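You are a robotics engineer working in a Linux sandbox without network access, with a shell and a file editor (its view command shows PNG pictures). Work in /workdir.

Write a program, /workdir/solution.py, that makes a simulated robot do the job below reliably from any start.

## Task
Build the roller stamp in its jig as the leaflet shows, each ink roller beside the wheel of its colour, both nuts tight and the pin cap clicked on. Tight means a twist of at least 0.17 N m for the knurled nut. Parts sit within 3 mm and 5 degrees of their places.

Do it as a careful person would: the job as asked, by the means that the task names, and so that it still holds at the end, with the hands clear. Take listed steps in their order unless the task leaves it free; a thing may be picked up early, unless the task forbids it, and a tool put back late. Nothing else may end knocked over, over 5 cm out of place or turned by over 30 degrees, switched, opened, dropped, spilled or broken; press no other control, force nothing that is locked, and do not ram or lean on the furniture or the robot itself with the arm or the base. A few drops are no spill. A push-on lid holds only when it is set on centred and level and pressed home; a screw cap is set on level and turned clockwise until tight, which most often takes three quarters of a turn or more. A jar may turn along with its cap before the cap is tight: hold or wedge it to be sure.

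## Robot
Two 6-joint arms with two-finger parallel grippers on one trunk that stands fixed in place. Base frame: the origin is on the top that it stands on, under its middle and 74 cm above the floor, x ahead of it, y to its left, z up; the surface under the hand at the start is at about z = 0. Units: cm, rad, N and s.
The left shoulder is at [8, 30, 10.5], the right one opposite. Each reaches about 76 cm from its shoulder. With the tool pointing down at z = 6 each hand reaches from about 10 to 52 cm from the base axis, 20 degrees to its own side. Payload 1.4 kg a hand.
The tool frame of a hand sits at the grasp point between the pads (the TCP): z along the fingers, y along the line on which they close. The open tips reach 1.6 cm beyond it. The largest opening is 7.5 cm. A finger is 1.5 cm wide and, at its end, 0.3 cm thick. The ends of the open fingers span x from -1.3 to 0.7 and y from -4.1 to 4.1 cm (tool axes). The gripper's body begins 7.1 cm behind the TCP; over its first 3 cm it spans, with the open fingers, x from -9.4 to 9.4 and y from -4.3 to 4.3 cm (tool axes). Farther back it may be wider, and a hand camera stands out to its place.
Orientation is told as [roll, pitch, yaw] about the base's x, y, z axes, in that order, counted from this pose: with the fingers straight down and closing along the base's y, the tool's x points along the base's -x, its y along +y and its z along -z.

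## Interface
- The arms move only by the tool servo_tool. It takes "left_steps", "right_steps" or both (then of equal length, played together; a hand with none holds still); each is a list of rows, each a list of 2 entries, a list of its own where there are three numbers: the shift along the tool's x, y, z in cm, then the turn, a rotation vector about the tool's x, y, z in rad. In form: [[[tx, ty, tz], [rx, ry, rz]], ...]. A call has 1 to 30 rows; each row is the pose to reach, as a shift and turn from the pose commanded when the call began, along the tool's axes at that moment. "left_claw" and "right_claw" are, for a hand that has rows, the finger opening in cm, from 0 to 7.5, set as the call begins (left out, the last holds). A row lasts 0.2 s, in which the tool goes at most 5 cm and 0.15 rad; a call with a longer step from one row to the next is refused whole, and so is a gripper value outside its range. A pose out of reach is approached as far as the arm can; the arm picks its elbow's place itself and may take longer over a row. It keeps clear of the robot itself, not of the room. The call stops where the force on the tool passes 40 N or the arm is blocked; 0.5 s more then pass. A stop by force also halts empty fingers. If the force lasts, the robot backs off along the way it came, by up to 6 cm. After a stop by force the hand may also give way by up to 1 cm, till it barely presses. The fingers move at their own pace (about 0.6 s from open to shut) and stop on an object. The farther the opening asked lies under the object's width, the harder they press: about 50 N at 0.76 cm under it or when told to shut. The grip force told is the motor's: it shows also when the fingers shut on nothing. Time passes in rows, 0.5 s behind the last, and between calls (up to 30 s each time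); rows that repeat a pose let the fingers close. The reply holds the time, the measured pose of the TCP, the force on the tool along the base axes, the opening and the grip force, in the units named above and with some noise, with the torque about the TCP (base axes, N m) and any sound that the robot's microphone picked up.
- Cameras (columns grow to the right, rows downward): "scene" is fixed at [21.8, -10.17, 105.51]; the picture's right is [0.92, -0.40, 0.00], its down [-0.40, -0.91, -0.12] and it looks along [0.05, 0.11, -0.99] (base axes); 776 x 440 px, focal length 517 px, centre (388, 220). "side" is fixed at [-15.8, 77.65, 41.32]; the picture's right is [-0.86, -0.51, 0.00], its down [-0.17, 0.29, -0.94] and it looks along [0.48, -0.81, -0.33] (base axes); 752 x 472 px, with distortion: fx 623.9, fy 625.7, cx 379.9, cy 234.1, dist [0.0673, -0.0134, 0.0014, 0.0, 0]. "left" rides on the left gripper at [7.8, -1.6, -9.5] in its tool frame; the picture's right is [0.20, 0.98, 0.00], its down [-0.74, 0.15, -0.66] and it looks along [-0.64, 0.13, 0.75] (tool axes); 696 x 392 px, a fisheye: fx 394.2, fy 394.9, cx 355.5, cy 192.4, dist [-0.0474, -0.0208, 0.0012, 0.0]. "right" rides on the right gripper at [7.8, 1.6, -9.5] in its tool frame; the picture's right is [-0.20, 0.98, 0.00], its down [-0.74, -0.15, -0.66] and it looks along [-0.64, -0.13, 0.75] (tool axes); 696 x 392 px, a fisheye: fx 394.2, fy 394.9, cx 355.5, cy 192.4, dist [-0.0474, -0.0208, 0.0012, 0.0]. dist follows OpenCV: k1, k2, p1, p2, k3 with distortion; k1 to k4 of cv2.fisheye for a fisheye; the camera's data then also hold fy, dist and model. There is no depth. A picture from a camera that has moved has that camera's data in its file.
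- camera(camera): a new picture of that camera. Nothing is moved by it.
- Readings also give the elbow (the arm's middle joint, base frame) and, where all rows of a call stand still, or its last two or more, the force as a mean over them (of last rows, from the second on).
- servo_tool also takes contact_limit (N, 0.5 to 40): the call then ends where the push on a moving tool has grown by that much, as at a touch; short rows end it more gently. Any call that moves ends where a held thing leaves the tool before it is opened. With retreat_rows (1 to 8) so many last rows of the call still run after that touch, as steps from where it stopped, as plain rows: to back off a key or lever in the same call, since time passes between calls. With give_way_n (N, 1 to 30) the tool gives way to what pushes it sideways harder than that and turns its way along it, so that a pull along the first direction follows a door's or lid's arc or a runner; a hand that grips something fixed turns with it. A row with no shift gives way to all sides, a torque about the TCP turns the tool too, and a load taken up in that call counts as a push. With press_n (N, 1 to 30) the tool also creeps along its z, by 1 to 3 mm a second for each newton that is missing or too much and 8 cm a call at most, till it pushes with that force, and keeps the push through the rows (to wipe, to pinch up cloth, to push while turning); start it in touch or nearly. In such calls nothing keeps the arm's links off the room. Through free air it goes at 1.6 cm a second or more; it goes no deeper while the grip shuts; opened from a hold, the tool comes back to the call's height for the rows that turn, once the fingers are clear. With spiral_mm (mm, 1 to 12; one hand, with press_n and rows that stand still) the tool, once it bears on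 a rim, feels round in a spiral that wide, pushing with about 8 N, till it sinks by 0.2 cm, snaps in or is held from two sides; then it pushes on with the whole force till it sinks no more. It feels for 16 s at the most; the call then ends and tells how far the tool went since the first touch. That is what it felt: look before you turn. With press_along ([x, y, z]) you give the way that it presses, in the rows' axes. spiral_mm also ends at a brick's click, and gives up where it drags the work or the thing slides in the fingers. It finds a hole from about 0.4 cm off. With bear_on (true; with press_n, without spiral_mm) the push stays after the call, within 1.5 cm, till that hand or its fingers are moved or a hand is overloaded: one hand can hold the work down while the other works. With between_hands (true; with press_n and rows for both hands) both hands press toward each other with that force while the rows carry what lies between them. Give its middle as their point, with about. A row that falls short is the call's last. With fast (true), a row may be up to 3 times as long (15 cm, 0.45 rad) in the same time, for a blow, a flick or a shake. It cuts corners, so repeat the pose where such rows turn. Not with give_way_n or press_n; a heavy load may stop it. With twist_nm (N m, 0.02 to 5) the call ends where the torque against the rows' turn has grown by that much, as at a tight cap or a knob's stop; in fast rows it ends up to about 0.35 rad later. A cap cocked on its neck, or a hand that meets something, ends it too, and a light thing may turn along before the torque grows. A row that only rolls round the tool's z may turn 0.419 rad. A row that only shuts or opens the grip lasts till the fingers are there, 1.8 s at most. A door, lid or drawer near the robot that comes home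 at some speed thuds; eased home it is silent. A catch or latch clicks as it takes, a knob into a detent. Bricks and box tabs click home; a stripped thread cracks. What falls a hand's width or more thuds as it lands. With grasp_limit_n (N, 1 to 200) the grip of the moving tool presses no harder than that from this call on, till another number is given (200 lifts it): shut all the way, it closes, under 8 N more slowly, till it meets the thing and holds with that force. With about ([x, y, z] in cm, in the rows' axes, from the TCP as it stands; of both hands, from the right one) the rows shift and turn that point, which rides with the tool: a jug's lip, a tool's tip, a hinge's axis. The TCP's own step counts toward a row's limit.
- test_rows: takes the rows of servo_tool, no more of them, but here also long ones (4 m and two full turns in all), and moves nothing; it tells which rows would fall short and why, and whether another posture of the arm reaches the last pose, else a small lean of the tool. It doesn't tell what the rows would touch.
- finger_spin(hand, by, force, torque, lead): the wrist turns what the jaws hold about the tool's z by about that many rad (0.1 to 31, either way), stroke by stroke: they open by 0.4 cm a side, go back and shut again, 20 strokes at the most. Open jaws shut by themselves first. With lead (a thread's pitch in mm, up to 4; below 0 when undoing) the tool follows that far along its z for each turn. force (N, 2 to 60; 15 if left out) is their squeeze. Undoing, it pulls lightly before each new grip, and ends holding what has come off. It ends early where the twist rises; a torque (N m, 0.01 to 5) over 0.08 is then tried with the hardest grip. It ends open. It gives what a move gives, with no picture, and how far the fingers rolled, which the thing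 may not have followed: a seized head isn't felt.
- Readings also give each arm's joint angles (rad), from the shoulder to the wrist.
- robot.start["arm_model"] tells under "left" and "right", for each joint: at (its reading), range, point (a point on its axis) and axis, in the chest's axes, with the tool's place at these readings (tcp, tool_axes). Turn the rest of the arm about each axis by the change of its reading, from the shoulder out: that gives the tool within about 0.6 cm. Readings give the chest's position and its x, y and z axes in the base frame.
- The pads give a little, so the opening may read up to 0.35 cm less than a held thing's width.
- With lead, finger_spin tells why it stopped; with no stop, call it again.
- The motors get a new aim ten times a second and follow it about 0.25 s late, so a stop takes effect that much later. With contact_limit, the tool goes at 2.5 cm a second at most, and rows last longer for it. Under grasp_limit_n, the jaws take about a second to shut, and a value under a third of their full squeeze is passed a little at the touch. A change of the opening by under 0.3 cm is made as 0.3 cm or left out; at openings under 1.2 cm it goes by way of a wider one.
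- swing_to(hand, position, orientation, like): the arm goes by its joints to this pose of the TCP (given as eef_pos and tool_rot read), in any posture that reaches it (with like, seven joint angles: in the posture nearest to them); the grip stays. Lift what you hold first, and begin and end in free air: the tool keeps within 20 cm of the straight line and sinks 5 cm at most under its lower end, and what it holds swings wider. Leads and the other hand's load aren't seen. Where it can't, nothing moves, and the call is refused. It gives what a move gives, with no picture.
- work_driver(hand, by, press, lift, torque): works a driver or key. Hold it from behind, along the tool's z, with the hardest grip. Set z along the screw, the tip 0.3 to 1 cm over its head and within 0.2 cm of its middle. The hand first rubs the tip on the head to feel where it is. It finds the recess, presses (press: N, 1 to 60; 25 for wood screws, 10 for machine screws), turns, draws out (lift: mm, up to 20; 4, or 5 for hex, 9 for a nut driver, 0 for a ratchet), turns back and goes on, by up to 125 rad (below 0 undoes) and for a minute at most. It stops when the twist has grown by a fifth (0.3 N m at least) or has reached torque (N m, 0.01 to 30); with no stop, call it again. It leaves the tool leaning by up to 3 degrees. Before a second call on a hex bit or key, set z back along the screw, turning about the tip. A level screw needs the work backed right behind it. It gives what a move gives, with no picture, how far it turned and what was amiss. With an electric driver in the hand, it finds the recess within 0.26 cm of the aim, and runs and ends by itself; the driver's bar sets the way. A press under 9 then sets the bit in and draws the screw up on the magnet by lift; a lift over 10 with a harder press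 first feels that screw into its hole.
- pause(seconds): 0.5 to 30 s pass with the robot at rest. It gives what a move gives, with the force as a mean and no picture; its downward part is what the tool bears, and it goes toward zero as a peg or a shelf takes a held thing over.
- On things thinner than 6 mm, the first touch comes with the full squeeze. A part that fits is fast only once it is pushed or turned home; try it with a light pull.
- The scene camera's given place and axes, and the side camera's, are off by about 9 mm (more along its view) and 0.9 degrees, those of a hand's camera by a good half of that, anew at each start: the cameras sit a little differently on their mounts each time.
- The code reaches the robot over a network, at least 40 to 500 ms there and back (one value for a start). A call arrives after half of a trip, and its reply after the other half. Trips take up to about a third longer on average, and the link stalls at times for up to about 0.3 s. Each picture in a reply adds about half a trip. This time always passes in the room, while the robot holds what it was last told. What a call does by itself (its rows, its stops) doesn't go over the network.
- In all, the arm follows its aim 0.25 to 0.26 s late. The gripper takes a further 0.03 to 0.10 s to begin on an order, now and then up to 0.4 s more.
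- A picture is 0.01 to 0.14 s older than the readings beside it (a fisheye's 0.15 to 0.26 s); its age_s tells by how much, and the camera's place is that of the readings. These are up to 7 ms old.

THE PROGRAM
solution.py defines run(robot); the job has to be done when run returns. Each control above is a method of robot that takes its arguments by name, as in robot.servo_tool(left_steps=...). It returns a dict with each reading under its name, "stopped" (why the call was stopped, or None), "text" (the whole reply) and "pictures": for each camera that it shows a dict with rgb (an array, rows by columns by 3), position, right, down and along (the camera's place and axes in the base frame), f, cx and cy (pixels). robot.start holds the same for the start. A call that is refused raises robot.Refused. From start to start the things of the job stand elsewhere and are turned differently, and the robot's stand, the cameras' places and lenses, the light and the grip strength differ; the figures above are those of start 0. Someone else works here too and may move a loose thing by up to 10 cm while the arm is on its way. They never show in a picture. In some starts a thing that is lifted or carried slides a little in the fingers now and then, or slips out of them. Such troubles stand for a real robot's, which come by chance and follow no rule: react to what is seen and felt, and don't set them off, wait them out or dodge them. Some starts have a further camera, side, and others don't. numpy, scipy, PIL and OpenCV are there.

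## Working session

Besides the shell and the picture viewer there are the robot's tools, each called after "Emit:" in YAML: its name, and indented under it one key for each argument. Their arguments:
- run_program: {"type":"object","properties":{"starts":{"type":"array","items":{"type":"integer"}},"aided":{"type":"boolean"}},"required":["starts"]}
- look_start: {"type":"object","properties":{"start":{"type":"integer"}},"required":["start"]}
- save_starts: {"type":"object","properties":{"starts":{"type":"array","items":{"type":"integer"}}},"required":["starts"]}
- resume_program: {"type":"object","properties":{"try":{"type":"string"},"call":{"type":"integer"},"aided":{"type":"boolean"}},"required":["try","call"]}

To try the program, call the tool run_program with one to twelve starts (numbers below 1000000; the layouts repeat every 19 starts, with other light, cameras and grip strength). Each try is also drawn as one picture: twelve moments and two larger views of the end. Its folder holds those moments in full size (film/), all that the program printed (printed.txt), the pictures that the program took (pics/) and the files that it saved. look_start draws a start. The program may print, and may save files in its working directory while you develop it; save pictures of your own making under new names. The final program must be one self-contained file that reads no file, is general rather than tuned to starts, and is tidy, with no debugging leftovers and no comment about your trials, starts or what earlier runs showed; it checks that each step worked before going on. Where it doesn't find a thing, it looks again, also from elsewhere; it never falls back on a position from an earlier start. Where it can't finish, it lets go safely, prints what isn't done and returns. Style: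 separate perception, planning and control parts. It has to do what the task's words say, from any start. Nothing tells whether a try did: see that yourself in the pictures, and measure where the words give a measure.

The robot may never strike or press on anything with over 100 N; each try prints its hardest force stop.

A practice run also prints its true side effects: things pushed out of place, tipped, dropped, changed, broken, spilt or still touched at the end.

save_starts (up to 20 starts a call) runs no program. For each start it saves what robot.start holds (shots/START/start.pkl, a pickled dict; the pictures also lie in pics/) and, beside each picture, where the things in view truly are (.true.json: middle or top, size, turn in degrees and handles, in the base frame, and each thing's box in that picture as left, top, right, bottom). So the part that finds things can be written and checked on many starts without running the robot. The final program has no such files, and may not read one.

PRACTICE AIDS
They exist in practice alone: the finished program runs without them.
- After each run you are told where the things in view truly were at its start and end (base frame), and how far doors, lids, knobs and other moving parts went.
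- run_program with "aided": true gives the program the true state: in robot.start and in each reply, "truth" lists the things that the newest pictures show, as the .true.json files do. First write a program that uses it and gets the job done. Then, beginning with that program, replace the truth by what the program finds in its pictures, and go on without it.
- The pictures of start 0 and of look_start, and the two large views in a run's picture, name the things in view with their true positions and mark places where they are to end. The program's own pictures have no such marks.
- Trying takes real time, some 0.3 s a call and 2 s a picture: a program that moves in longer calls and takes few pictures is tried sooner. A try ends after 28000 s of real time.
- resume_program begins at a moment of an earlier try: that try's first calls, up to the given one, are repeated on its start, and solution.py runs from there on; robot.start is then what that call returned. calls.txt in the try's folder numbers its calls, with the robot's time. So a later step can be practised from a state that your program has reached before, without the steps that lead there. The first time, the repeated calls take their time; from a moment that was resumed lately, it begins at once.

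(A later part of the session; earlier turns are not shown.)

Emit:
run_program:
  starts: [70,93,132,57,160,39,45,1017,2500,77782,400002,912345]

```text
start 70: the program ran to its end; ended at 2413 s after 1069 calls; force stops 0; side effects: none; picture: runs/040_start70/film.png
truly, at the start (base frame, cm): red picture wheel middle [33.8, 41.8, 0.6], turned -97.0 degrees; red ink roller middle [18.1, -2.3, 1.0], turned -145.0 degrees; yellow picture wheel middle [42.9, 41.4, 0.6], turned -72.0 degrees; spacer ring middle [45.8, 35.0, 0.4], turned 179.0 degrees; yellow ink roller middle [37.6, 2.2, 1.0], turned 161.0 degrees; green picture wheel middle [21.2, 24.1, 0.6], turned -61.0 degrees; spacer ring middle [28.2, 3.7, 0.4], turned -47.0 degrees; green ink roller middle [46.2, 9.0, 1.0], turned -74.0 degrees; blue picture wheel middle [34.8, 50.3, 0.6], turned -113.0 degrees; spacer ring middle [26.4, 43.6, 0.4], turned -21.0 degrees; blue ink roller middle [21.3, 3.8, 1.0], turned 21.0 degrees; purple picture wheel middle [13.2, 44.3, 0.6], turned 102.0 degrees; spacer ring middle [33.0, 6.3, 0.4], turned -76.0 degrees; purple ink roller middle [38.1, 7.3, 1.0], turned -91.0 degrees; wooden grip middle [14.0, 12.5, 4.8], turned -55.0 degrees; side plate middle [44.0, 27.0, 1.3], turned -90.0 degrees
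truly, at the end (base frame, cm): red picture wheel middle [34.1, 29.2, 2.5], turned -85.0 degrees; red ink roller middle [34.0, 25.5, 2.6], turned -86.0 degrees; yellow picture wheel middle [34.0, 29.2, 4.4], turned -91.0 degrees; yellow ink roller middle [34.0, 25.5, 4.5], turned -164.0 degrees; green picture wheel middle [34.1, 29.1, 6.3], turned 10.0 degrees; spacer ring middle [34.1, 29.1, 7.2], turned -27.0 degrees; green ink roller middle [34.1, 25.5, 6.4], turned -23.0 degrees; blue picture wheel middle [34.0, 29.1, 8.2], turned -140.0 degrees; spacer ring middle [34.1, 29.1, 3.5], turned -90.0 degrees; blue ink roller middle [34.1, 25.5, 8.3], turned -106.0 degrees; purple picture wheel middle [34.1, 29.1, 10.1], turned 123.0 degrees; spacer ring middle [34.1, 29.1, 5.4], turned -28.0 degrees; purple ink roller middle [34.1, 25.5, 10.2], turned -53.0 degrees; wooden grip middle [34.0, 16.6, 6.4], turned -31.0 degrees; side plate middle [34.0, 23.0, 11.2], turned -91.0 degrees; knurled nut middle [34.1, 29.2, 12.2], turned 126.0 degrees
1069 The stamp is built.

start 93: the program ran to its end; ended at 2219 s after 942 calls; force stops 0; side effects: none; picture: runs/040_start93/film.png
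truly, at the start (base frame, cm): red picture wheel middle [29.1, 11.4, 0.6], turned 146.0 degrees; red ink roller middle [14.8, -18.6, 1.0], turned -57.0 degrees; yellow picture wheel middle [39.7, 19.3, 0.6], turned 113.0 degrees; spacer ring middle [26.3, -32.9, 0.4], turned 161.0 degrees; yellow ink roller middle [27.4, -27.3, 1.0], turned 51.0 degrees; green picture wheel middle [18.6, 18.4, 0.6], turned 105.0 degrees; spacer ring middle [15.4, -6.5, 0.4], turned -166.0 degrees; green ink roller middle [28.0, -21.5, 1.0], turned -80.0 degrees; blue picture wheel middle [41.6, 28.7, 0.6], turned -37.0 degrees; spacer ring middle [35.4, 10.1, 0.4], turned -18.0 degrees; blue ink roller middle [9.9, -18.4, 1.0], turned -110.0 degrees; purple picture wheel middle [26.8, 26.0, 0.6], turned -164.0 degrees; spacer ring middle [12.1, 1.6, 0.4], turned 127.0 degrees; purple ink roller middle [21.2, -11.4, 1.0], turned -154.0 degrees; wooden grip middle [1.7, -8.8, 4.8], turned 23.0 degrees; side plate middle [39.0, 2.0, 1.3], turned -90.0 degrees
truly, at the end (base frame, cm): red picture wheel middle [29.1, 4.3, 2.5], turned 135.0 degrees; red ink roller middle [29.1, 0.6, 2.6], turned -99.0 degrees; yellow picture wheel middle [29.1, 4.3, 4.4], turned 101.0 degrees; spacer ring middle [29.1, 4.4, 7.2], turned -78.0 degrees; yellow ink roller middle [29.0, 0.7, 4.5], turned 83.0 degrees; green picture wheel middle [29.1, 4.4, 6.3], turned -165.0 degrees; spacer ring middle [29.1, 4.4, 5.4], turned -112.0 degrees; green ink roller middle [29.1, 0.6, 6.4], turned -73.0 degrees; blue picture wheel middle [29.1, 4.3, 8.2], turned 132.0 degrees; spacer ring middle [29.1, 4.4, 9.1], turned -32.0 degrees; blue ink roller middle [29.1, 0.7, 8.3], turned 109.0 degrees; purple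 picture wheel middle [29.1, 4.4, 10.1], turned -92.0 degrees; spacer ring middle [29.1, 4.3, 3.5], turned -110.0 degrees; purple ink roller middle [29.1, 0.7, 10.2], turned -159.0 degrees; wooden grip middle [29.0, -8.2, 6.4], turned 73.0 degrees; side plate middle [29.0, -1.9, 11.2], turned -91.0 degrees
942 The stamp is built.

start 132: the program ran to its end; ended at 2104 s after 973 calls; force stops 0; side effects: none; picture: runs/040_start132/film.png
truly, at the start (base frame, cm): red picture wheel middle [22.1, 34.7, 0.6], turned -126.0 degrees; red ink roller middle [34.7, 12.5, 1.0], turned 81.0 degrees; yellow picture wheel middle [36.5, 48.4, 0.6], turned 116.0 degrees; spacer ring middle [39.7, 65.3, 0.4], turned -16.0 degrees; yellow ink roller middle [30.7, 6.0, 1.0], turned -82.0 degrees; green picture wheel middle [24.1, 43.1, 0.6], turned 17.0 degrees; spacer ring middle [43.5, 23.1, 0.4], turned -162.0 degrees; green ink roller middle [45.2, 17.9, 1.0], turned 157.0 degrees; blue picture wheel middle [46.4, 65.4, 0.6], turned -123.0 degrees; spacer ring middle [18.6, 22.8, 0.4], turned -152.0 degrees; blue ink roller middle [14.4, 12.6, 1.0], turned -82.0 degrees; purple picture wheel middle [25.9, 51.3, 0.6], turned -115.0 degrees; spacer ring middle [13.4, 58.8, 0.4], turned -128.0 degrees; purple ink roller middle [24.6, 21.2, 1.0], turned 106.0 degrees; wooden grip middle [56.8, 5.9, 4.8], turned 115.0 degrees; side plate middle [44.0, 37.0, 1.3], turned -90.0 degrees
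truly, at the end (base frame, cm): red picture wheel middle [34.1, 39.3, 2.5], turned -42.0 degrees; red ink roller middle [34.0, 35.6, 2.5], turned -79.0 degrees; yellow picture wheel middle [34.1, 39.3, 4.4], turned 115.0 degrees; spacer ring middle [34.1, 39.3, 5.4], turned -54.0 degrees; yellow ink roller middle [34.0, 35.6, 4.4], turned -31.0 degrees; green picture wheel middle [34.1, 39.4, 6.3], turned 35.0 degrees; spacer ring middle [34.1, 39.3, 9.1], turned -76.0 degrees; green ink roller middle [34.0, 35.6, 6.3], turned -170.0 degrees; blue picture wheel middle [34.1, 39.4, 8.2], turned -93.0 degrees; spacer ring middle [34.1, 39.3, 7.2], turned 69.0 degrees; blue ink roller middle [34.0, 35.6, 8.2], turned -106.0 degrees; purple picture wheel middle [34.1, 39.3, 10.1], turned 63.0 degrees; spacer ring middle [34.1, 39.3, 3.5], turned 26.0 degrees; purple ink roller middle [34.0, 35.6, 10.1], turned 102.0 degrees; wooden grip middle [33.9, 26.9, 6.4], turned 150.0 degrees; side plate middle [33.9, 33.1, 11.2], turned -91.0 degrees
499 mounting the grip: the stamp does not show as it should
973 The stamp is built.

start 57: the program ran to its end; ended at 2067 s after 973 calls; force stops 0; side effects: none; picture: runs/040_start57/film.png
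truly, at the start (base frame, cm): red picture wheel middle [20.2, 6.6, 0.6], turned -93.0 degrees; red ink roller middle [26.5, -9.9, 1.0], turned 63.0 degrees; yellow picture wheel middle [42.7, 22.1, 0.6], turned -14.0 degrees; spacer ring middle [15.7, -0.8, 0.4], turned -148.0 degrees; yellow ink roller middle [28.9, -21.0, 1.0], turned -112.0 degrees; green picture wheel middle [19.3, 23.1, 0.6], turned 49.0 degrees; spacer ring middle [46.8, 5.1, 0.4], turned -144.0 degrees; green ink roller middle [47.3, -14.5, 1.0], turned -88.0 degrees; blue picture wheel middle [38.2, 34.7, 0.6], turned -85.0 degrees; spacer ring middle [47.1, 15.7, 0.4], turned 2.0 degrees; blue ink roller middle [14.5, -10.5, 1.0], turned -142.0 degrees; purple picture wheel middle [33.2, 22.6, 0.6], turned -3.0 degrees; spacer ring middle [20.6, -15.1, 0.4], turned -47.0 degrees; purple ink roller middle [28.3, -15.9, 1.0], turned -97.0 degrees; wooden grip middle [54.2, -24.0, 4.8], turned -172.0 degrees; side plate middle [44.0, 7.0, 1.3], turned -90.0 degrees
truly, at the end (base frame, cm): red picture wheel middle [34.1, 9.2, 2.5], turned -59.0 degrees; red ink roller middle [34.0, 5.4, 2.6], turned 73.0 degrees; yellow picture wheel middle [34.0, 9.2, 4.4], turned -25.0 degrees; spacer ring middle [34.0, 9.2, 5.4], turned -98.0 degrees; yellow ink roller middle [34.1, 5.5, 4.5], turned -107.0 degrees; green picture wheel middle [34.0, 9.2, 6.3], turned 121.0 degrees; spacer ring middle [34.0, 9.2, 9.1], turned -174.0 degrees; green ink roller middle [34.1, 5.5, 6.4], turned -28.0 degrees; blue picture wheel middle [34.0, 9.2, 8.2], turned 85.0 degrees; spacer ring middle [34.0, 9.2, 7.2], turned -129.0 degrees; blue ink roller middle [34.1, 5.5, 8.3], turned -154.0 degrees; purple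 picture wheel middle [34.0, 9.2, 10.1], turned 28.0 degrees; spacer ring middle [34.0, 9.2, 3.5], turned -8.0 degrees; purple ink roller middle [34.1, 5.5, 10.2], turned -131.0 degrees; wooden grip middle [33.9, -3.3, 6.4], turned -131.0 degrees; side plate middle [34.0, 2.9, 11.2], turned -91.0 degrees
249 mounting the spacer: the fingers met something beside the spacer
470 mounting the grip: there is no room to take the grip
973 The stamp is built.

start 160: the program ran to its end; ended at 2098 s after 1011 calls; force stops 0; side effects: none; picture: runs/040_start160/film.png
truly, at the start (base frame, cm): red picture wheel middle [18.7, -0.4, 0.6], turned -58.0 degrees; red ink roller middle [26.9, -25.8, 1.0], turned -138.0 degrees; yellow picture wheel middle [37.9, 14.8, 0.6], turned -86.0 degrees; spacer ring middle [10.8, -10.3, 0.4], turned -65.0 degrees; yellow ink roller middle [38.3, -23.6, 1.0], turned 83.0 degrees; green picture wheel middle [20.2, 13.5, 0.6], turned 71.0 degrees; spacer ring middle [10.7, -0.5, 0.4], turned -67.0 degrees; green ink roller middle [35.5, -16.7, 1.0], turned -83.0 degrees; blue picture wheel middle [35.1, 26.2, 0.6], turned -88.0 degrees; spacer ring middle [5.7, -18.1, 0.4], turned 26.0 degrees; blue ink roller middle [17.0, -14.3, 1.0], turned 122.0 degrees; purple picture wheel middle [15.5, 23.7, 0.6], turned 22.0 degrees; spacer ring middle [12.0, -5.1, 0.4], turned -18.0 degrees; purple ink roller middle [24.9, -17.2, 1.0], turned 75.0 degrees; wooden grip middle [41.6, -33.2, 4.8], turned 25.0 degrees; side plate middle [39.0, 2.0, 1.3], turned -90.0 degrees
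truly, at the end (base frame, cm): red picture wheel middle [29.0, 4.2, 2.5], turned 145.0 degrees; red ink roller middle [29.0, 0.5, 2.6], turned -122.0 degrees; yellow picture wheel middle [29.1, 4.2, 4.4], turned -86.0 degrees; spacer ring middle [29.1, 4.2, 7.2], turned 14.0 degrees; yellow ink roller middle [29.0, 0.5, 4.5], turned 104.0 degrees; green picture wheel middle [29.1, 4.2, 6.3], turned 164.0 degrees; spacer ring middle [29.1, 4.2, 3.5], turned 68.0 degrees; green ink roller middle [29.0, 0.5, 6.4], turned -49.0 degrees; blue picture wheel middle [29.1, 4.2, 8.2], turned -116.0 degrees; spacer ring middle [29.1, 4.2, 9.1], turned 116.0 degrees; blue ink roller middle [29.0, 0.5, 8.3], turned 106.0 degrees; purple picture wheel middle [29.1, 4.2, 10.1], turned -38.0 degrees; spacer ring middle [29.1, 4.2, 5.4], turned 20.0 degrees; purple ink roller middle [29.0, 0.5, 10.2], turned -141.0 degrees; wooden grip middle [28.9, -8.4, 6.4], turned 63.0 degrees; side plate middle [29.0, -2.0, 11.2], turned -91.0 degrees
38 mounting the red wheel: the red wheel is not where it was seen
715 tightening the nut: the left hand can't get where it should
1011 The stamp is built.

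start 39: the program ran to its end; ended at 2107 s after 1067 calls; force stops 0; side effects: none; picture: runs/040_start39/film.png
truly, at the start (base frame, cm): red picture wheel middle [21.0, 5.0, 0.6], turned -35.0 degrees; red ink roller middle [21.0, -9.3, 1.0], turned -1.0 degrees; yellow picture wheel middle [46.0, 21.5, 0.6], turned -91.0 degrees; spacer ring middle [20.1, -1.1, 0.4], turned 168.0 degrees; yellow ink roller middle [37.2, -28.1, 1.0], turned 36.0 degrees; green picture wheel middle [19.8, 15.4, 0.6], turned 150.0 degrees; spacer ring middle [38.4, 16.5, 0.4], turned -13.0 degrees; green ink roller middle [38.6, -15.9, 1.0], turned 176.0 degrees; blue picture wheel middle [36.6, 23.5, 0.6], turned 98.0 degrees; spacer ring middle [14.6, -5.9, 0.4], turned 44.0 degrees; blue ink roller middle [36.2, -20.5, 1.0], turned -90.0 degrees; purple picture wheel middle [18.6, 26.5, 0.6], turned 81.0 degrees; spacer ring middle [40.2, -9.5, 0.4], turned 44.0 degrees; purple ink roller middle [32.6, -11.7, 1.0], turned -71.0 degrees; wooden grip middle [28.1, -0.5, 4.8], turned -127.0 degrees; side plate middle [44.0, 7.0, 1.3], turned -90.0 degrees
truly, at the end (base frame, cm): red picture wheel middle [34.1, 9.3, 2.5], turned 6.0 degrees; red ink roller middle [34.0, 5.7, 2.6], turned -18.0 degrees; yellow picture wheel middle [34.1, 9.3, 4.4], turned 110.0 degrees; spacer ring middle [34.0, 9.3, 5.4], turned 27.0 degrees; yellow ink roller middle [34.0, 5.7, 4.5], turned 174.0 degrees; green picture wheel middle [34.1, 9.3, 6.3], turned -80.0 degrees; green ink roller middle [34.1, 5.7, 6.4], turned -150.0 degrees; blue picture wheel middle [34.1, 9.3, 8.2], turned 98.0 degrees; spacer ring middle [34.1, 9.3, 3.5], turned -102.0 degrees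; blue ink roller middle [34.1, 5.6, 8.3], turned 30.0 degrees; purple picture wheel middle [34.1, 9.3, 10.1], turned 135.0 degrees; spacer ring middle [34.1, 9.3, 9.1], turned 35.0 degrees; purple ink roller middle [34.0, 5.7, 10.2], turned -106.0 degrees; wooden grip middle [33.9, -3.2, 6.4], turned -70.0 degrees; side plate middle [34.0, 3.1, 11.2], turned -91.0 degrees; knurled nut middle [34.1, 9.3, 12.2], turned 42.0 degrees
1067 The stamp is built.

start 45: the program ran to its end; ended at 1893 s after 943 calls; force stops 0; side effects: none; picture: runs/040_start45/film.png
truly, at the start (base frame, cm): red picture wheel middle [32.5, 22.4, 0.6], turned -82.0 degrees; red ink roller middle [44.5, -24.5, 1.0], turned -162.0 degrees; yellow picture wheel middle [45.2, 21.9, 0.6], turned 150.0 degrees; spacer ring middle [20.5, 12.2, 0.4], turned -144.0 degrees; yellow ink roller middle [36.8, -19.3, 1.0], turned -13.0 degrees; green picture wheel middle [19.1, 18.1, 0.6], turned 97.0 degrees; spacer ring middle [38.6, -11.4, 0.4], turned 115.0 degrees; green ink roller middle [28.3, -13.4, 1.0], turned -96.0 degrees; blue picture wheel middle [38.6, 34.7, 0.6], turned 148.0 degrees; spacer ring middle [38.0, -27.6, 0.4], turned -147.0 degrees; blue ink roller middle [20.6, 0.6, 1.0], turned -150.0 degrees; purple picture wheel middle [17.2, 30.5, 0.6], turned -125.0 degrees; spacer ring middle [47.9, 12.8, 0.4], turned -93.0 degrees; purple ink roller middle [24.2, -5.8, 1.0], turned 42.0 degrees; wooden grip middle [18.3, -4.2, 4.8], turned -2.0 degrees; side plate middle [44.0, 7.0, 1.3], turned -90.0 degrees
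truly, at the end (base frame, cm): red picture wheel middle [34.1, 9.2, 2.5], turned -78.0 degrees; red ink roller middle [34.0, 5.5, 2.6], turned -114.0 degrees; yellow picture wheel middle [34.1, 9.2, 4.4], turned -17.0 degrees; spacer ring middle [34.1, 9.2, 3.5], turned 39.0 degrees; yellow ink roller middle [34.1, 5.5, 4.5], turned 7.0 degrees; green picture wheel middle [34.1, 9.2, 6.3], turned -148.0 degrees; spacer ring middle [34.1, 9.2, 7.2], turned 120.0 degrees; green ink roller middle [34.1, 5.5, 6.4], turned -94.0 degrees; blue picture wheel middle [34.1, 9.2, 8.2], turned -37.0 degrees; spacer ring middle [34.1, 9.2, 9.1], turned -54.0 degrees; blue ink roller middle [34.1, 5.5, 8.3], turned -132.0 degrees; purple picture wheel middle [34.1, 9.2, 10.1], turned -98.0 degrees; purple ink roller middle [34.0, 5.5, 10.2], turned -38.0 degrees; wooden grip middle [33.9, -3.3, 6.4], turned -23.0 degrees; side plate middle [34.0, 3.0, 11.2], turned -91.0 degrees; knurled nut middle [34.1, 9.2, 12.2], turned 123.0 degrees
943 The stamp is built.

start 1017: the program ran to its end; ended at 2010 s after 992 calls; force stops 0; side effects: none; picture: runs/040_start1017/film.png
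truly, at the start (base frame, cm): red picture wheel middle [34.8, 24.9, 0.6], turned 100.0 degrees; red ink roller middle [32.2, -22.3, 1.0], turned -25.0 degrees; yellow picture wheel middle [45.0, 27.4, 0.6], turned -88.0 degrees; spacer ring middle [40.7, 17.8, 0.4], turned 179.0 degrees; yellow ink roller middle [25.3, -6.7, 1.0], turned -13.0 degrees; green picture wheel middle [19.7, 25.5, 0.6], turned -102.0 degrees; spacer ring middle [7.4, 0.8, 0.4], turned -116.0 degrees; green ink roller middle [42.0, -4.8, 1.0], turned -76.0 degrees; blue picture wheel middle [45.5, 36.0, 0.6], turned -17.0 degrees; spacer ring middle [14.9, 6.7, 0.4], turned -70.0 degrees; blue ink roller middle [20.4, -8.5, 1.0], turned 3.0 degrees; purple picture wheel middle [32.5, 37.8, 0.6], turned -58.0 degrees; spacer ring middle [30.2, -13.7, 0.4], turned 64.0 degrees; purple ink roller middle [31.2, -6.5, 1.0], turned -47.0 degrees; wooden grip middle [39.5, -10.8, 4.8], turned 150.0 degrees; side plate middle [44.0, 12.0, 1.3], turned -90.0 degrees
truly, at the end (base frame, cm): red picture wheel middle [34.1, 14.3, 2.5], turned 151.0 degrees; red ink roller middle [34.1, 10.6, 2.6], turned 14.0 degrees; yellow picture wheel middle [34.0, 14.3, 4.4], turned 113.0 degrees; spacer ring middle [34.1, 14.3, 9.1], turned 169.0 degrees; yellow ink roller middle [34.1, 10.6, 4.5], turned -103.0 degrees; green picture wheel middle [34.0, 14.3, 6.3], turned -31.0 degrees; spacer ring middle [34.0, 14.3, 7.2], turned 65.0 degrees; green ink roller middle [34.0, 10.6, 6.4], turned 69.0 degrees; blue picture wheel middle [34.1, 14.3, 8.2], turned -36.0 degrees; spacer ring middle [34.1, 14.3, 3.5], turned 9.0 degrees; blue ink roller middle [34.0, 10.6, 8.3], turned -10.0 degrees; purple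 picture wheel middle [34.0, 14.3, 10.1], turned 112.0 degrees; spacer ring middle [34.1, 14.3, 5.4], turned 33.0 degrees; purple ink roller middle [34.1, 10.7, 10.2], turned -41.0 degrees; wooden grip middle [33.9, 1.7, 6.4], turned 169.0 degrees; side plate middle [34.0, 8.1, 11.2], turned -91.0 degrees
296 mounting the red roller: the red roller is not where it was seen
992 The stamp is built.

start 2500: the program ran to its end; ended at 1941 s after 988 calls; force stops 0; side effects: none; picture: runs/040_start2500/film.png
truly, at the start (base frame, cm): red picture wheel middle [40.8, 30.1, 0.6], turned -101.0 degrees; red ink roller middle [44.6, -8.4, 1.0], turned 157.0 degrees; yellow picture wheel middle [46.4, 40.8, 0.6], turned 93.0 degrees; spacer ring middle [16.3, 13.9, 0.4], turned -170.0 degrees; yellow ink roller middle [24.6, -6.3, 1.0], turned -85.0 degrees; green picture wheel middle [21.3, 22.4, 0.6], turned 33.0 degrees; spacer ring middle [46.9, 29.8, 0.4], turned 155.0 degrees; green ink roller middle [40.8, -0.7, 1.0], turned -122.0 degrees; blue picture wheel middle [27.8, 36.4, 0.6], turned -37.0 degrees; spacer ring middle [31.2, -3.8, 0.4], turned -13.0 degrees; blue ink roller middle [10.9, 12.6, 1.0], turned 140.0 degrees; purple picture wheel middle [34.0, 46.0, 0.6], turned 171.0 degrees; spacer ring middle [16.7, -16.1, 0.4], turned -15.0 degrees; purple ink roller middle [22.5, 3.2, 1.0], turned 88.0 degrees; wooden grip middle [29.3, -19.5, 4.8], turned -170.0 degrees; side plate middle [44.0, 17.0, 1.3], turned -90.0 degrees
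truly, at the end (base frame, cm): red picture wheel middle [34.1, 19.4, 2.5], turned -23.0 degrees; red ink roller middle [34.0, 15.7, 2.6], turned -152.0 degrees; yellow picture wheel middle [34.1, 19.3, 4.4], turned 62.0 degrees; spacer ring middle [34.1, 19.3, 3.5], turned -31.0 degrees; yellow ink roller middle [34.0, 15.6, 4.5], turned -152.0 degrees; green picture wheel middle [34.1, 19.3, 6.3], turned 134.0 degrees; spacer ring middle [34.1, 19.3, 9.1], turned 149.0 degrees; green ink roller middle [34.1, 15.6, 6.4], turned -103.0 degrees; blue picture wheel middle [34.1, 19.3, 8.2], turned -9.0 degrees; spacer ring middle [34.1, 19.3, 5.4], turned -124.0 degrees; blue ink roller middle [34.1, 15.6, 8.3], turned 101.0 degrees; purple picture wheel middle [34.1, 19.4, 10.1], turned 146.0 degrees; spacer ring middle [34.1, 19.3, 7.2], turned 98.0 degrees; purple ink roller middle [34.1, 15.6, 10.2], turned 57.0 degrees; wooden grip middle [33.9, 6.8, 6.4], turned -26.0 degrees; side plate middle [34.0, 13.1, 11.2], turned -91.0 degrees
942 mounting the pin cap: the pin cap is not where it was seen
988 The stamp is built.

start 77782: the program ran to its end; ended at 1904 s after 963 calls; force stops 0; side effects: none; picture: runs/040_start77782/film.png
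truly, at the start (base frame, cm): red picture wheel middle [23.0, 14.5, 0.6], turned -114.0 degrees; red ink roller middle [27.7, -23.9, 1.0], turned -59.0 degrees; yellow picture wheel middle [38.0, 21.1, 0.6], turned -112.0 degrees; spacer ring middle [20.2, -12.3, 0.4], turned -88.0 degrees; yellow ink roller middle [38.0, -22.2, 1.0], turned -4.0 degrees; green picture wheel middle [27.4, 27.6, 0.6], turned -3.0 degrees; spacer ring middle [16.7, -7.7, 0.4], turned -169.0 degrees; green ink roller middle [38.0, -13.9, 1.0], turned 85.0 degrees; blue picture wheel middle [38.5, 31.8, 0.6], turned -8.0 degrees; spacer ring middle [19.3, 0.5, 0.4], turned 107.0 degrees; blue ink roller middle [7.8, -3.4, 1.0], turned 110.0 degrees; purple picture wheel middle [17.1, 27.5, 0.6], turned 99.0 degrees; spacer ring middle [26.4, -3.1, 0.4], turned -86.0 degrees; purple ink roller middle [30.0, -13.1, 1.0], turned -163.0 degrees; wooden grip middle [45.1, -22.3, 4.8], turned 8.0 degrees; side plate middle [44.0, 7.0, 1.3], turned -90.0 degrees
truly, at the end (base frame, cm): red picture wheel middle [34.1, 9.0, 2.6], turned 48.0 degrees; red ink roller middle [34.1, 5.3, 2.7], turned 74.0 degrees; yellow picture wheel middle [34.1, 9.0, 4.5], turned -112.0 degrees; spacer ring middle [34.1, 9.0, 3.5], turned 171.0 degrees; yellow ink roller middle [34.1, 5.3, 4.6], turned 74.0 degrees; green picture wheel middle [34.1, 9.0, 6.3], turned 93.0 degrees; spacer ring middle [34.1, 9.1, 9.2], turned -154.0 degrees; green ink roller middle [34.1, 5.4, 6.5], turned 104.0 degrees; blue picture wheel middle [34.1, 9.1, 8.2], turned -19.0 degrees; spacer ring middle [34.1, 9.0, 5.4], turned 165.0 degrees; blue ink roller middle [34.1, 5.4, 8.4], turned 46.0 degrees; purple picture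 wheel middle [34.1, 9.1, 10.1], turned 147.0 degrees; spacer ring middle [34.1, 9.0, 7.3], turned 118.0 degrees; purple ink roller middle [34.1, 5.5, 10.3], turned 165.0 degrees; wooden grip middle [34.0, -3.5, 6.8], turned 40.0 degrees; side plate middle [34.0, 3.0, 11.5], turned -91.0 degrees
81 mounting the spacer: the fingers did not close on the spacer
963 The stamp is built.

start 400002: the program ran to its end; ended at 1875 s after 930 calls; force stops 0; side effects: none; picture: runs/040_start400002/film.png
truly, at the start (base frame, cm): red picture wheel middle [32.0, 12.6, 0.6], turned 53.0 degrees; red ink roller middle [24.6, -8.3, 1.0], turned 111.0 degrees; yellow picture wheel middle [44.0, 20.3, 0.6], turned 167.0 degrees; spacer ring middle [32.1, -25.8, 0.4], turned 35.0 degrees; yellow ink roller middle [41.2, -27.6, 1.0], turned -6.0 degrees; green picture wheel middle [9.6, 8.4, 0.6], turned -16.0 degrees; spacer ring middle [19.5, 7.0, 0.4], turned 42.0 degrees; green ink roller middle [43.2, -10.9, 1.0], turned -13.0 degrees; blue picture wheel middle [48.9, 29.4, 0.6], turned -43.0 degrees; spacer ring middle [46.6, -18.9, 0.4], turned -134.0 degrees; blue ink roller middle [12.7, -3.7, 1.0], turned 51.0 degrees; purple picture wheel middle [26.5, 24.3, 0.6], turned 171.0 degrees; spacer ring middle [25.9, -35.1, 0.4], turned 24.0 degrees; purple ink roller middle [18.4, -6.9, 1.0], turned 139.0 degrees; wooden grip middle [38.4, -34.0, 4.8], turned 113.0 degrees; side plate middle [44.0, 2.0, 1.3], turned -90.0 degrees
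truly, at the end (base frame, cm): red picture wheel middle [34.1, 4.2, 2.5], turned -85.0 degrees; red ink roller middle [34.1, 0.5, 2.6], turned 100.0 degrees; yellow picture wheel middle [34.1, 4.2, 4.4], turned 107.0 degrees; spacer ring middle [34.1, 4.2, 7.2], turned 73.0 degrees; yellow ink roller middle [34.1, 0.5, 4.5], turned 139.0 degrees; green picture wheel middle [34.1, 4.1, 6.3], turned -75.0 degrees; spacer ring middle [34.1, 4.1, 3.5], turned 16.0 degrees; green ink roller middle [34.1, 0.5, 6.4], turned 46.0 degrees; blue picture wheel middle [34.1, 4.2, 8.2], turned -123.0 degrees; spacer ring middle [34.1, 4.2, 9.1], turned -103.0 degrees; blue ink roller middle [34.1, 0.5, 8.3], turned 77.0 degrees; purple picture wheel middle [34.1, 4.2, 10.1], turned 111.0 degrees; spacer ring middle [34.1, 4.2, 5.4], turned 153.0 degrees; purple ink roller middle [34.1, 0.6, 10.2], turned -176.0 degrees; wooden grip middle [34.0, -8.4, 6.4], turned 163.0 degrees; side plate middle [34.0, -2.0, 11.3], turned -91.0 degrees
930 The stamp is built.

start 912345: the program ran to its end; ended at 1821 s after 961 calls; force stops 0; side effects: none; picture: runs/040_start912345/film.png
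truly, at the start (base frame, cm): red picture wheel middle [23.1, 6.8, 0.6], turned -33.0 degrees; red ink roller middle [20.7, -20.5, 1.0], turned -92.0 degrees; yellow picture wheel middle [43.9, 19.2, 0.6], turned -94.0 degrees; spacer ring middle [22.3, -6.0, 0.4], turned 150.0 degrees; yellow ink roller middle [29.9, -24.9, 1.0], turned 25.0 degrees; green picture wheel middle [12.3, 15.4, 0.6], turned 171.0 degrees; spacer ring middle [22.5, 21.5, 0.4], turned -90.0 degrees; green ink roller middle [35.4, -13.9, 1.0], turned -109.0 degrees; blue picture wheel middle [40.0, 27.1, 0.6], turned 19.0 degrees; spacer ring middle [31.6, 34.8, 0.4], turned -103.0 degrees; blue ink roller middle [16.1, -3.9, 1.0], turned -53.0 degrees; purple picture wheel middle [31.6, 25.8, 0.6], turned -112.0 degrees; spacer ring middle [38.9, -26.0, 0.4], turned 164.0 degrees; purple ink roller middle [26.2, -1.7, 1.0], turned 81.0 degrees; wooden grip middle [26.8, -18.9, 4.8], turned 143.0 degrees; side plate middle [44.0, 7.0, 1.3], turned -90.0 degrees
truly, at the end (base frame, cm): red picture wheel middle [34.1, 9.3, 2.5], turned -69.0 degrees; red ink roller middle [34.0, 5.6, 2.6], turned 8.0 degrees; yellow picture wheel middle [34.1, 9.3, 4.4], turned 130.0 degrees; spacer ring middle [34.1, 9.3, 3.5], turned -9.0 degrees; yellow ink roller middle [34.0, 5.6, 4.5], turned 74.0 degrees; green picture wheel middle [34.1, 9.3, 6.3], turned 106.0 degrees; spacer ring middle [34.1, 9.3, 7.2], turned 1.0 degrees; green ink roller middle [34.0, 5.7, 6.4], turned -113.0 degrees; blue picture wheel middle [34.1, 9.4, 8.2], turned -68.0 degrees; spacer ring middle [34.1, 9.3, 5.4], turned -150.0 degrees; blue ink roller middle [34.0, 5.7, 8.3], turned -84.0 degrees; purple picture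 wheel middle [34.1, 9.3, 10.1], turned 168.0 degrees; spacer ring middle [34.1, 9.3, 9.1], turned 172.0 degrees; purple ink roller middle [34.0, 5.7, 10.2], turned 73.0 degrees; wooden grip middle [33.9, -3.2, 6.4], turned 155.0 degrees; side plate middle [34.0, 3.1, 11.3], turned -91.0 degrees
961 The stamp is built.
```

```bash
cd /workdir; awk '/== 15/,0' runs/040_start77782/lines.txt | awk '{ if ($3=="nudge") {printf "%s ", $4} else {print ""; printf "%s", substr($0,1,120)} }' | grep -v '^$' | cut -c1-700 | grep -v " near \| load " | head -90; cat dev/ends.py
```

```text
 487   974 == 15 mounting the grip
 490   981 take grip right tilt 0.32 yaw 0.17 [ 44.44 -22.29] score 0.91 cost 1.64
 493   990     part 0.84/148 x2 0 
 496   994     part 0.91/181 x2 2 
 499  1000     slide take err [-0.1   0.08 -0.02] z 5.71
 503  1005     slide take err [-0.04 -0.05 -0.09] z 8.64
 504  1005     held shift [ 0.15 -0.   -0.15] turn [ 0.    0.01 -0.  ] w 2.84
 507  1010     held shift [ 0.02 -0.   -0.01] turn [ 0. -0. -0.] w 2.84
 507  1010     jig 0.82/375 x2 1 
 511  1016     hover [ 0.05 -0.    0.41] beside (0, 0, 0) release 0.00
 512  1018     slide thread err [-0.02 -0.04 -0.08] z 16.44
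 513  1022     slide mount err [-0.12 -0.05  0.09] z 7.15
 515  1025     slide mount err [0.13 0.13 0.01] z 8.64
 516  1025     jig 0.69/1157 x2 4 
 517  1028     presence 0.52
 517  1028 == 16 mounting the side plate
 520  1034 take side plate left tilt 0.20 yaw -1.57 [43.39  6.93] score 1.00 cost 1.26
 523  1042     part 0.79/228 x2 1 
 526  1046     part 0.77/260 x2 0 
 529  1051     slide take err [ 0.13  0.16 -0.17] z 1.97
 533  1057     slide take err [ 0.1   0.14 -0.15] z 4.99
 534  1057     held shift [0.01 0.   0.02] turn [0. 0. 0.] w 3.07
 537  1062     held shift [0. 0. 0.] turn [ 0. -0.  0.] w 3.07
 537  1062     jig 0.97/104 x2 0 
 541  1067     hover [0.04 0.02 0.46] beside (0, 0, 0) release 0.00
 542  1070     slide thread err [ 0.01 -0.03  0.04] z 12.20
 543  1071     slide mount err [-0.06 -0.05  0.07] z 12.08
 545  1074     slide mount err [ 0.01 -0.04  0.27] z 13.93
 546  1074     jig 0.82/353 x2 3 
 546  1074     height -0.01
 547  1075     presence 0.51
 547  1075 == 17 mounting the nut
 550  1083 take nut left tilt 0.45 yaw -1.22 [44.81 -7.5 ] score 0.96 cost 5.60
 553  1094     part 0.87/103 x2 0 
 556  1098     part 0.86/110 x2 0 
 559  1102     slide take err [-0.05  0.01 -0.13] z 1.85
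 563  1108     slide take err [-0.05  0.02 -0.05] z 4.94
 564  1108     held shift [-0.07 -0.    0.03] turn [-0.  0.  0.] w 2.26
 567  1117     held shift [-0.03 -0.01  0.05] turn [ 0. -0.  0.] w 2.26
 567  1117     jig 0.46/284 x2 3 LOW
 570  1120     held shift [-0.02  0.    0.02] turn [ 0. -0. -0.] w 2.26
 570  1120     jig 0.51/261 x2 5 LOW
 576  1128     hover [ 0.17 -0.09  0.35] beside (0, 0, 0) release 0.00
 577  1130     slide thread err [ 0.   -0.07  0.36] z 14.18
 581  1139     slide mount err [-0.01 -0.03 -0.06] z 15.53
 582  1139     jig 0.58/546 x2 8 LOW
 582  1139     height 0.72
 583  1141     presence 0.58
 583  1141 == 18 tightening the nut
 587  1152     jig 0.52/368 x2 4 LOW
 587  1152     height 0.67
 590  1158     slide straddle err [-0.01  0.06  0.02] z 13.650.00 -0.01 0.00 0.03 0.07 0.05 0.07 0.11 0.09 0.02 0.04 -0.01 0.01 -0.00 0.01 -0.04 -0.03 -0.03 -0.02 0.01 -0.01 0.03 0.03 0.08 -0.02 0.05 0.03 0.02 0.02 -0.00 -0.02 0.00 -0.00 0.00 -0.08 -0.02 0.01 0.03 0.04 0.05 0.02 0.02 -0.00 0.02 -0.02 0.01 -0.02 -0.03 -0.03 -0.00 -0.02 -0.05 -0.00 0.01 0.04 -0.01 0.04 0.04 0.01 0.02 0.02 -0.04 -0.02 -0.04 -0.00 -0.02 -0.03 -0.04 -0.01 0.01 0.05 0.05 0.04 0.04 0.00 0.03 0.02 -0.00 0.03 -0.01 -0.05 -0.01 -0.05 -0.01 0.05 0.03 0.05 0.02 -0.00 0.08 0.11 0.19 0.20 0.22 0.27 0.24 0.16 0.15 0.07 0.01 -0.07 0.12 0.21 0.21 0.33 
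 747  1466     jig 0.69/595 x2 22 
 747  1466     height 0.20
 747  1466 == 19 mounting the nut
 750  1472 take nut right tilt 0.32 yaw 0.35 [ 43.32 -14.32] score 0.97 cost 5.02
 753  1481     part 0.82/101 x2 0 
 756  1484     part 0.78/108 x2 0 
 759  1489     slide take err [ 0.05  0.12 -0.15] z 1.83
 763  1494     slide take err [-0.04 -0.05 -0.1 ] z 4.87
 764  1494     held shift [ 0.05 -0.01  0.01] turn [ 0.  0. -0.] w 2.29
 767  1502     held shift [-0.01 -0.01  0.01] turn [ 0. -0. -0.] w 2.29
 767  1502     jig 0.72/427 x2 6 
 773  1510     hover [-0.01  0.21  0.42] beside (0, 0, 0) release 0.00
 774  1511     slide thread err [0.13 0.15 0.58] z 14.40
 778  1521     slide mount err [-0.02  0.05  0.11] z 15.94
 779  1521     jig 0.41/345 x2 17 LOW
 780  1522     presence 0.35
 780  1522 == 20 tightening the nut
 784  1533     jig 0.74/549 x2 3 
 784  1533     height 0.83
 787  1538     slide straddle err [-0.    0.08  0.16] z 13.820.00 -0.00 0.03 0.01 0.01 0.04 0.04 0.09 0.02 0.07 0.04 0.09 0.02 0.09 0.02 0.06 0.07 -0.01 -0.01 0.00 0.01 0.02 -0.02 -0.00 0.03 0.03 0.07 0.07 0.04 0.02 0.07 0.03 -0.00 0.04 -0.04 0.01 -0.01 -0.02 -0.03 0.02 0.08 0.09 0.04 0.07 0.03 0.10 0.11 0.14 0.08 0.11 0.12 0.19 0.09 -0.03 0.19 0.27 0.18 0.11 0.03 0.03 -0.09 0.14 0.20 0.32 
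 913  1812     jig 0.63/579 x2 11 LOW
 913  1812     height 0.28
 913  1812 == 21 mounting the pin cap
 916  1819 take pin cap left tilt 0.32 yaw -1.22 [ 22.5 -17.3] score 0.96 cost 2.23
 920  1832     part 1.00/51 x2 0 
 923  1836     part 1.00/58 x2 0 
 924  1838     slide take err [ 0.13 -0.09 -0.16] z 1.92
 928  1844     slide take err [ 0.16 -0.08  0.06] z 5.14
 929  1844     held shift [0.03 0.   0.02] turn [-0.  0.  0.] w 1.33
 932  1851     held shift [-0. -0.  0.] turn [-0.  0. -0.] w 1.33
 932  1851     jig 0.61/821 x2 10 LOW
 938  1859     hover [ 0.18 -0.07  0.39] beside (0, 0, 0) release 0.00
 939  1861     slide thread err [-0.08 -0.03  0.22] z 13.54
 941  1864     slide mount err [-0.07 -0.14  0.13] z 15.03
 942  1864     jig 0.61/869 x2 7 LOW
 942  1864     height 0.12
 943  1866     presence 0.43
 943  1866 == 22 clicking on the pin cap
import sys; sys.path.insert(0,'/workdir/dev')
import glob,cv2,numpy as np
ims=[]
for d in sorted(glob.glob(f'/workdir/runs/{sys.argv[1]}_*')):
    f=sorted(glob.glob(d+'/pics/*left.png')+glob.glob(d+'/pics/*right.png'),key=lambda x:int(x.split('/')[-1].split('_')[0]))[-1]
    im=cv2.imread(f)[40:330,200:520].copy(); cv2.putText(im,d.split('start')[1],(5,20),0,0.7,(255,0,255),2); ims.append(im)
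while len(ims)%4: ims.append(ims[0]*0)
cv2.imwrite('/tmp/a.png',np.vstack([np.hstack(ims[i:i+4]) for i in range(0,len(ims),4)]))
```

View /workdir/runs/040_start77782/film.png

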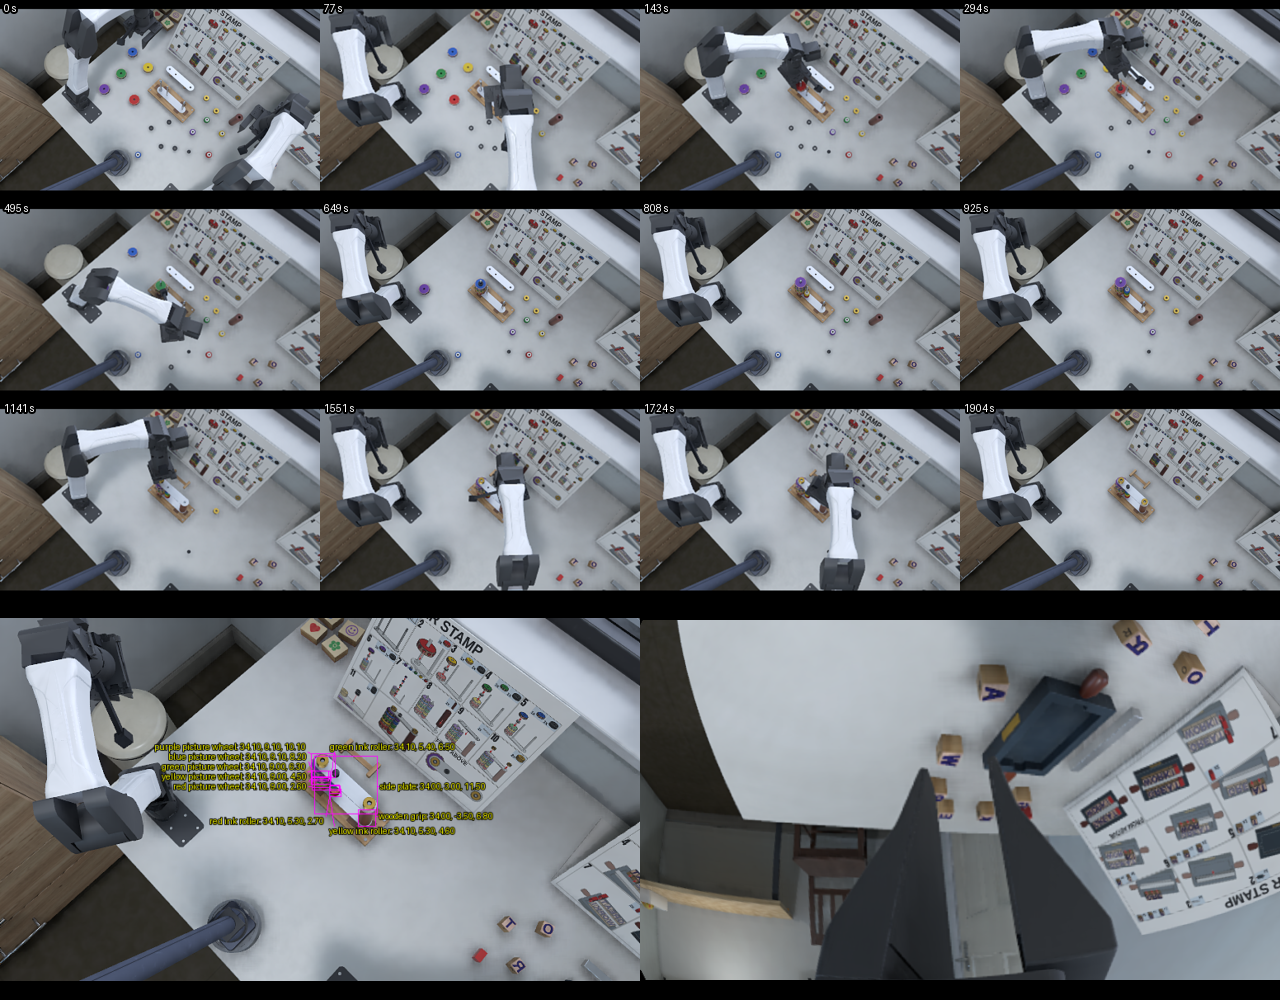

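```bash
cd /workdir; ls; ls runs | tail -30; wc -l src/*.py; cp -r src dev/src_040
```

```text
build.py
dev
pics
runs
shots
solution.py
src
start0
037_start34
037_start35
037_start36
037_start37
037_start84
038_start2
039_start21
039_start23
039_start25
039_start26
039_start28
039_start31
039_start33
039_start38
039_start43
039_start51
039_start55
039_start56
040_start1017
040_start132
040_start160
040_start2500
040_start39
040_start400002
040_start45
040_start57
040_start70
040_start77782
040_start912345
040_start93
    14 src/00_header.py
   187 src/10_geometry.py
    74 src/15_solids.py
   191 src/20_things.py
   179 src/30_edges.py
   250 src/35_finding.py
   146 src/40_calibration.py
    95 src/45_table.py
   291 src/50_planning.py
   104 src/60_control.py
   361 src/65_hand.py
   159 src/70_job.py
  2051 total
```

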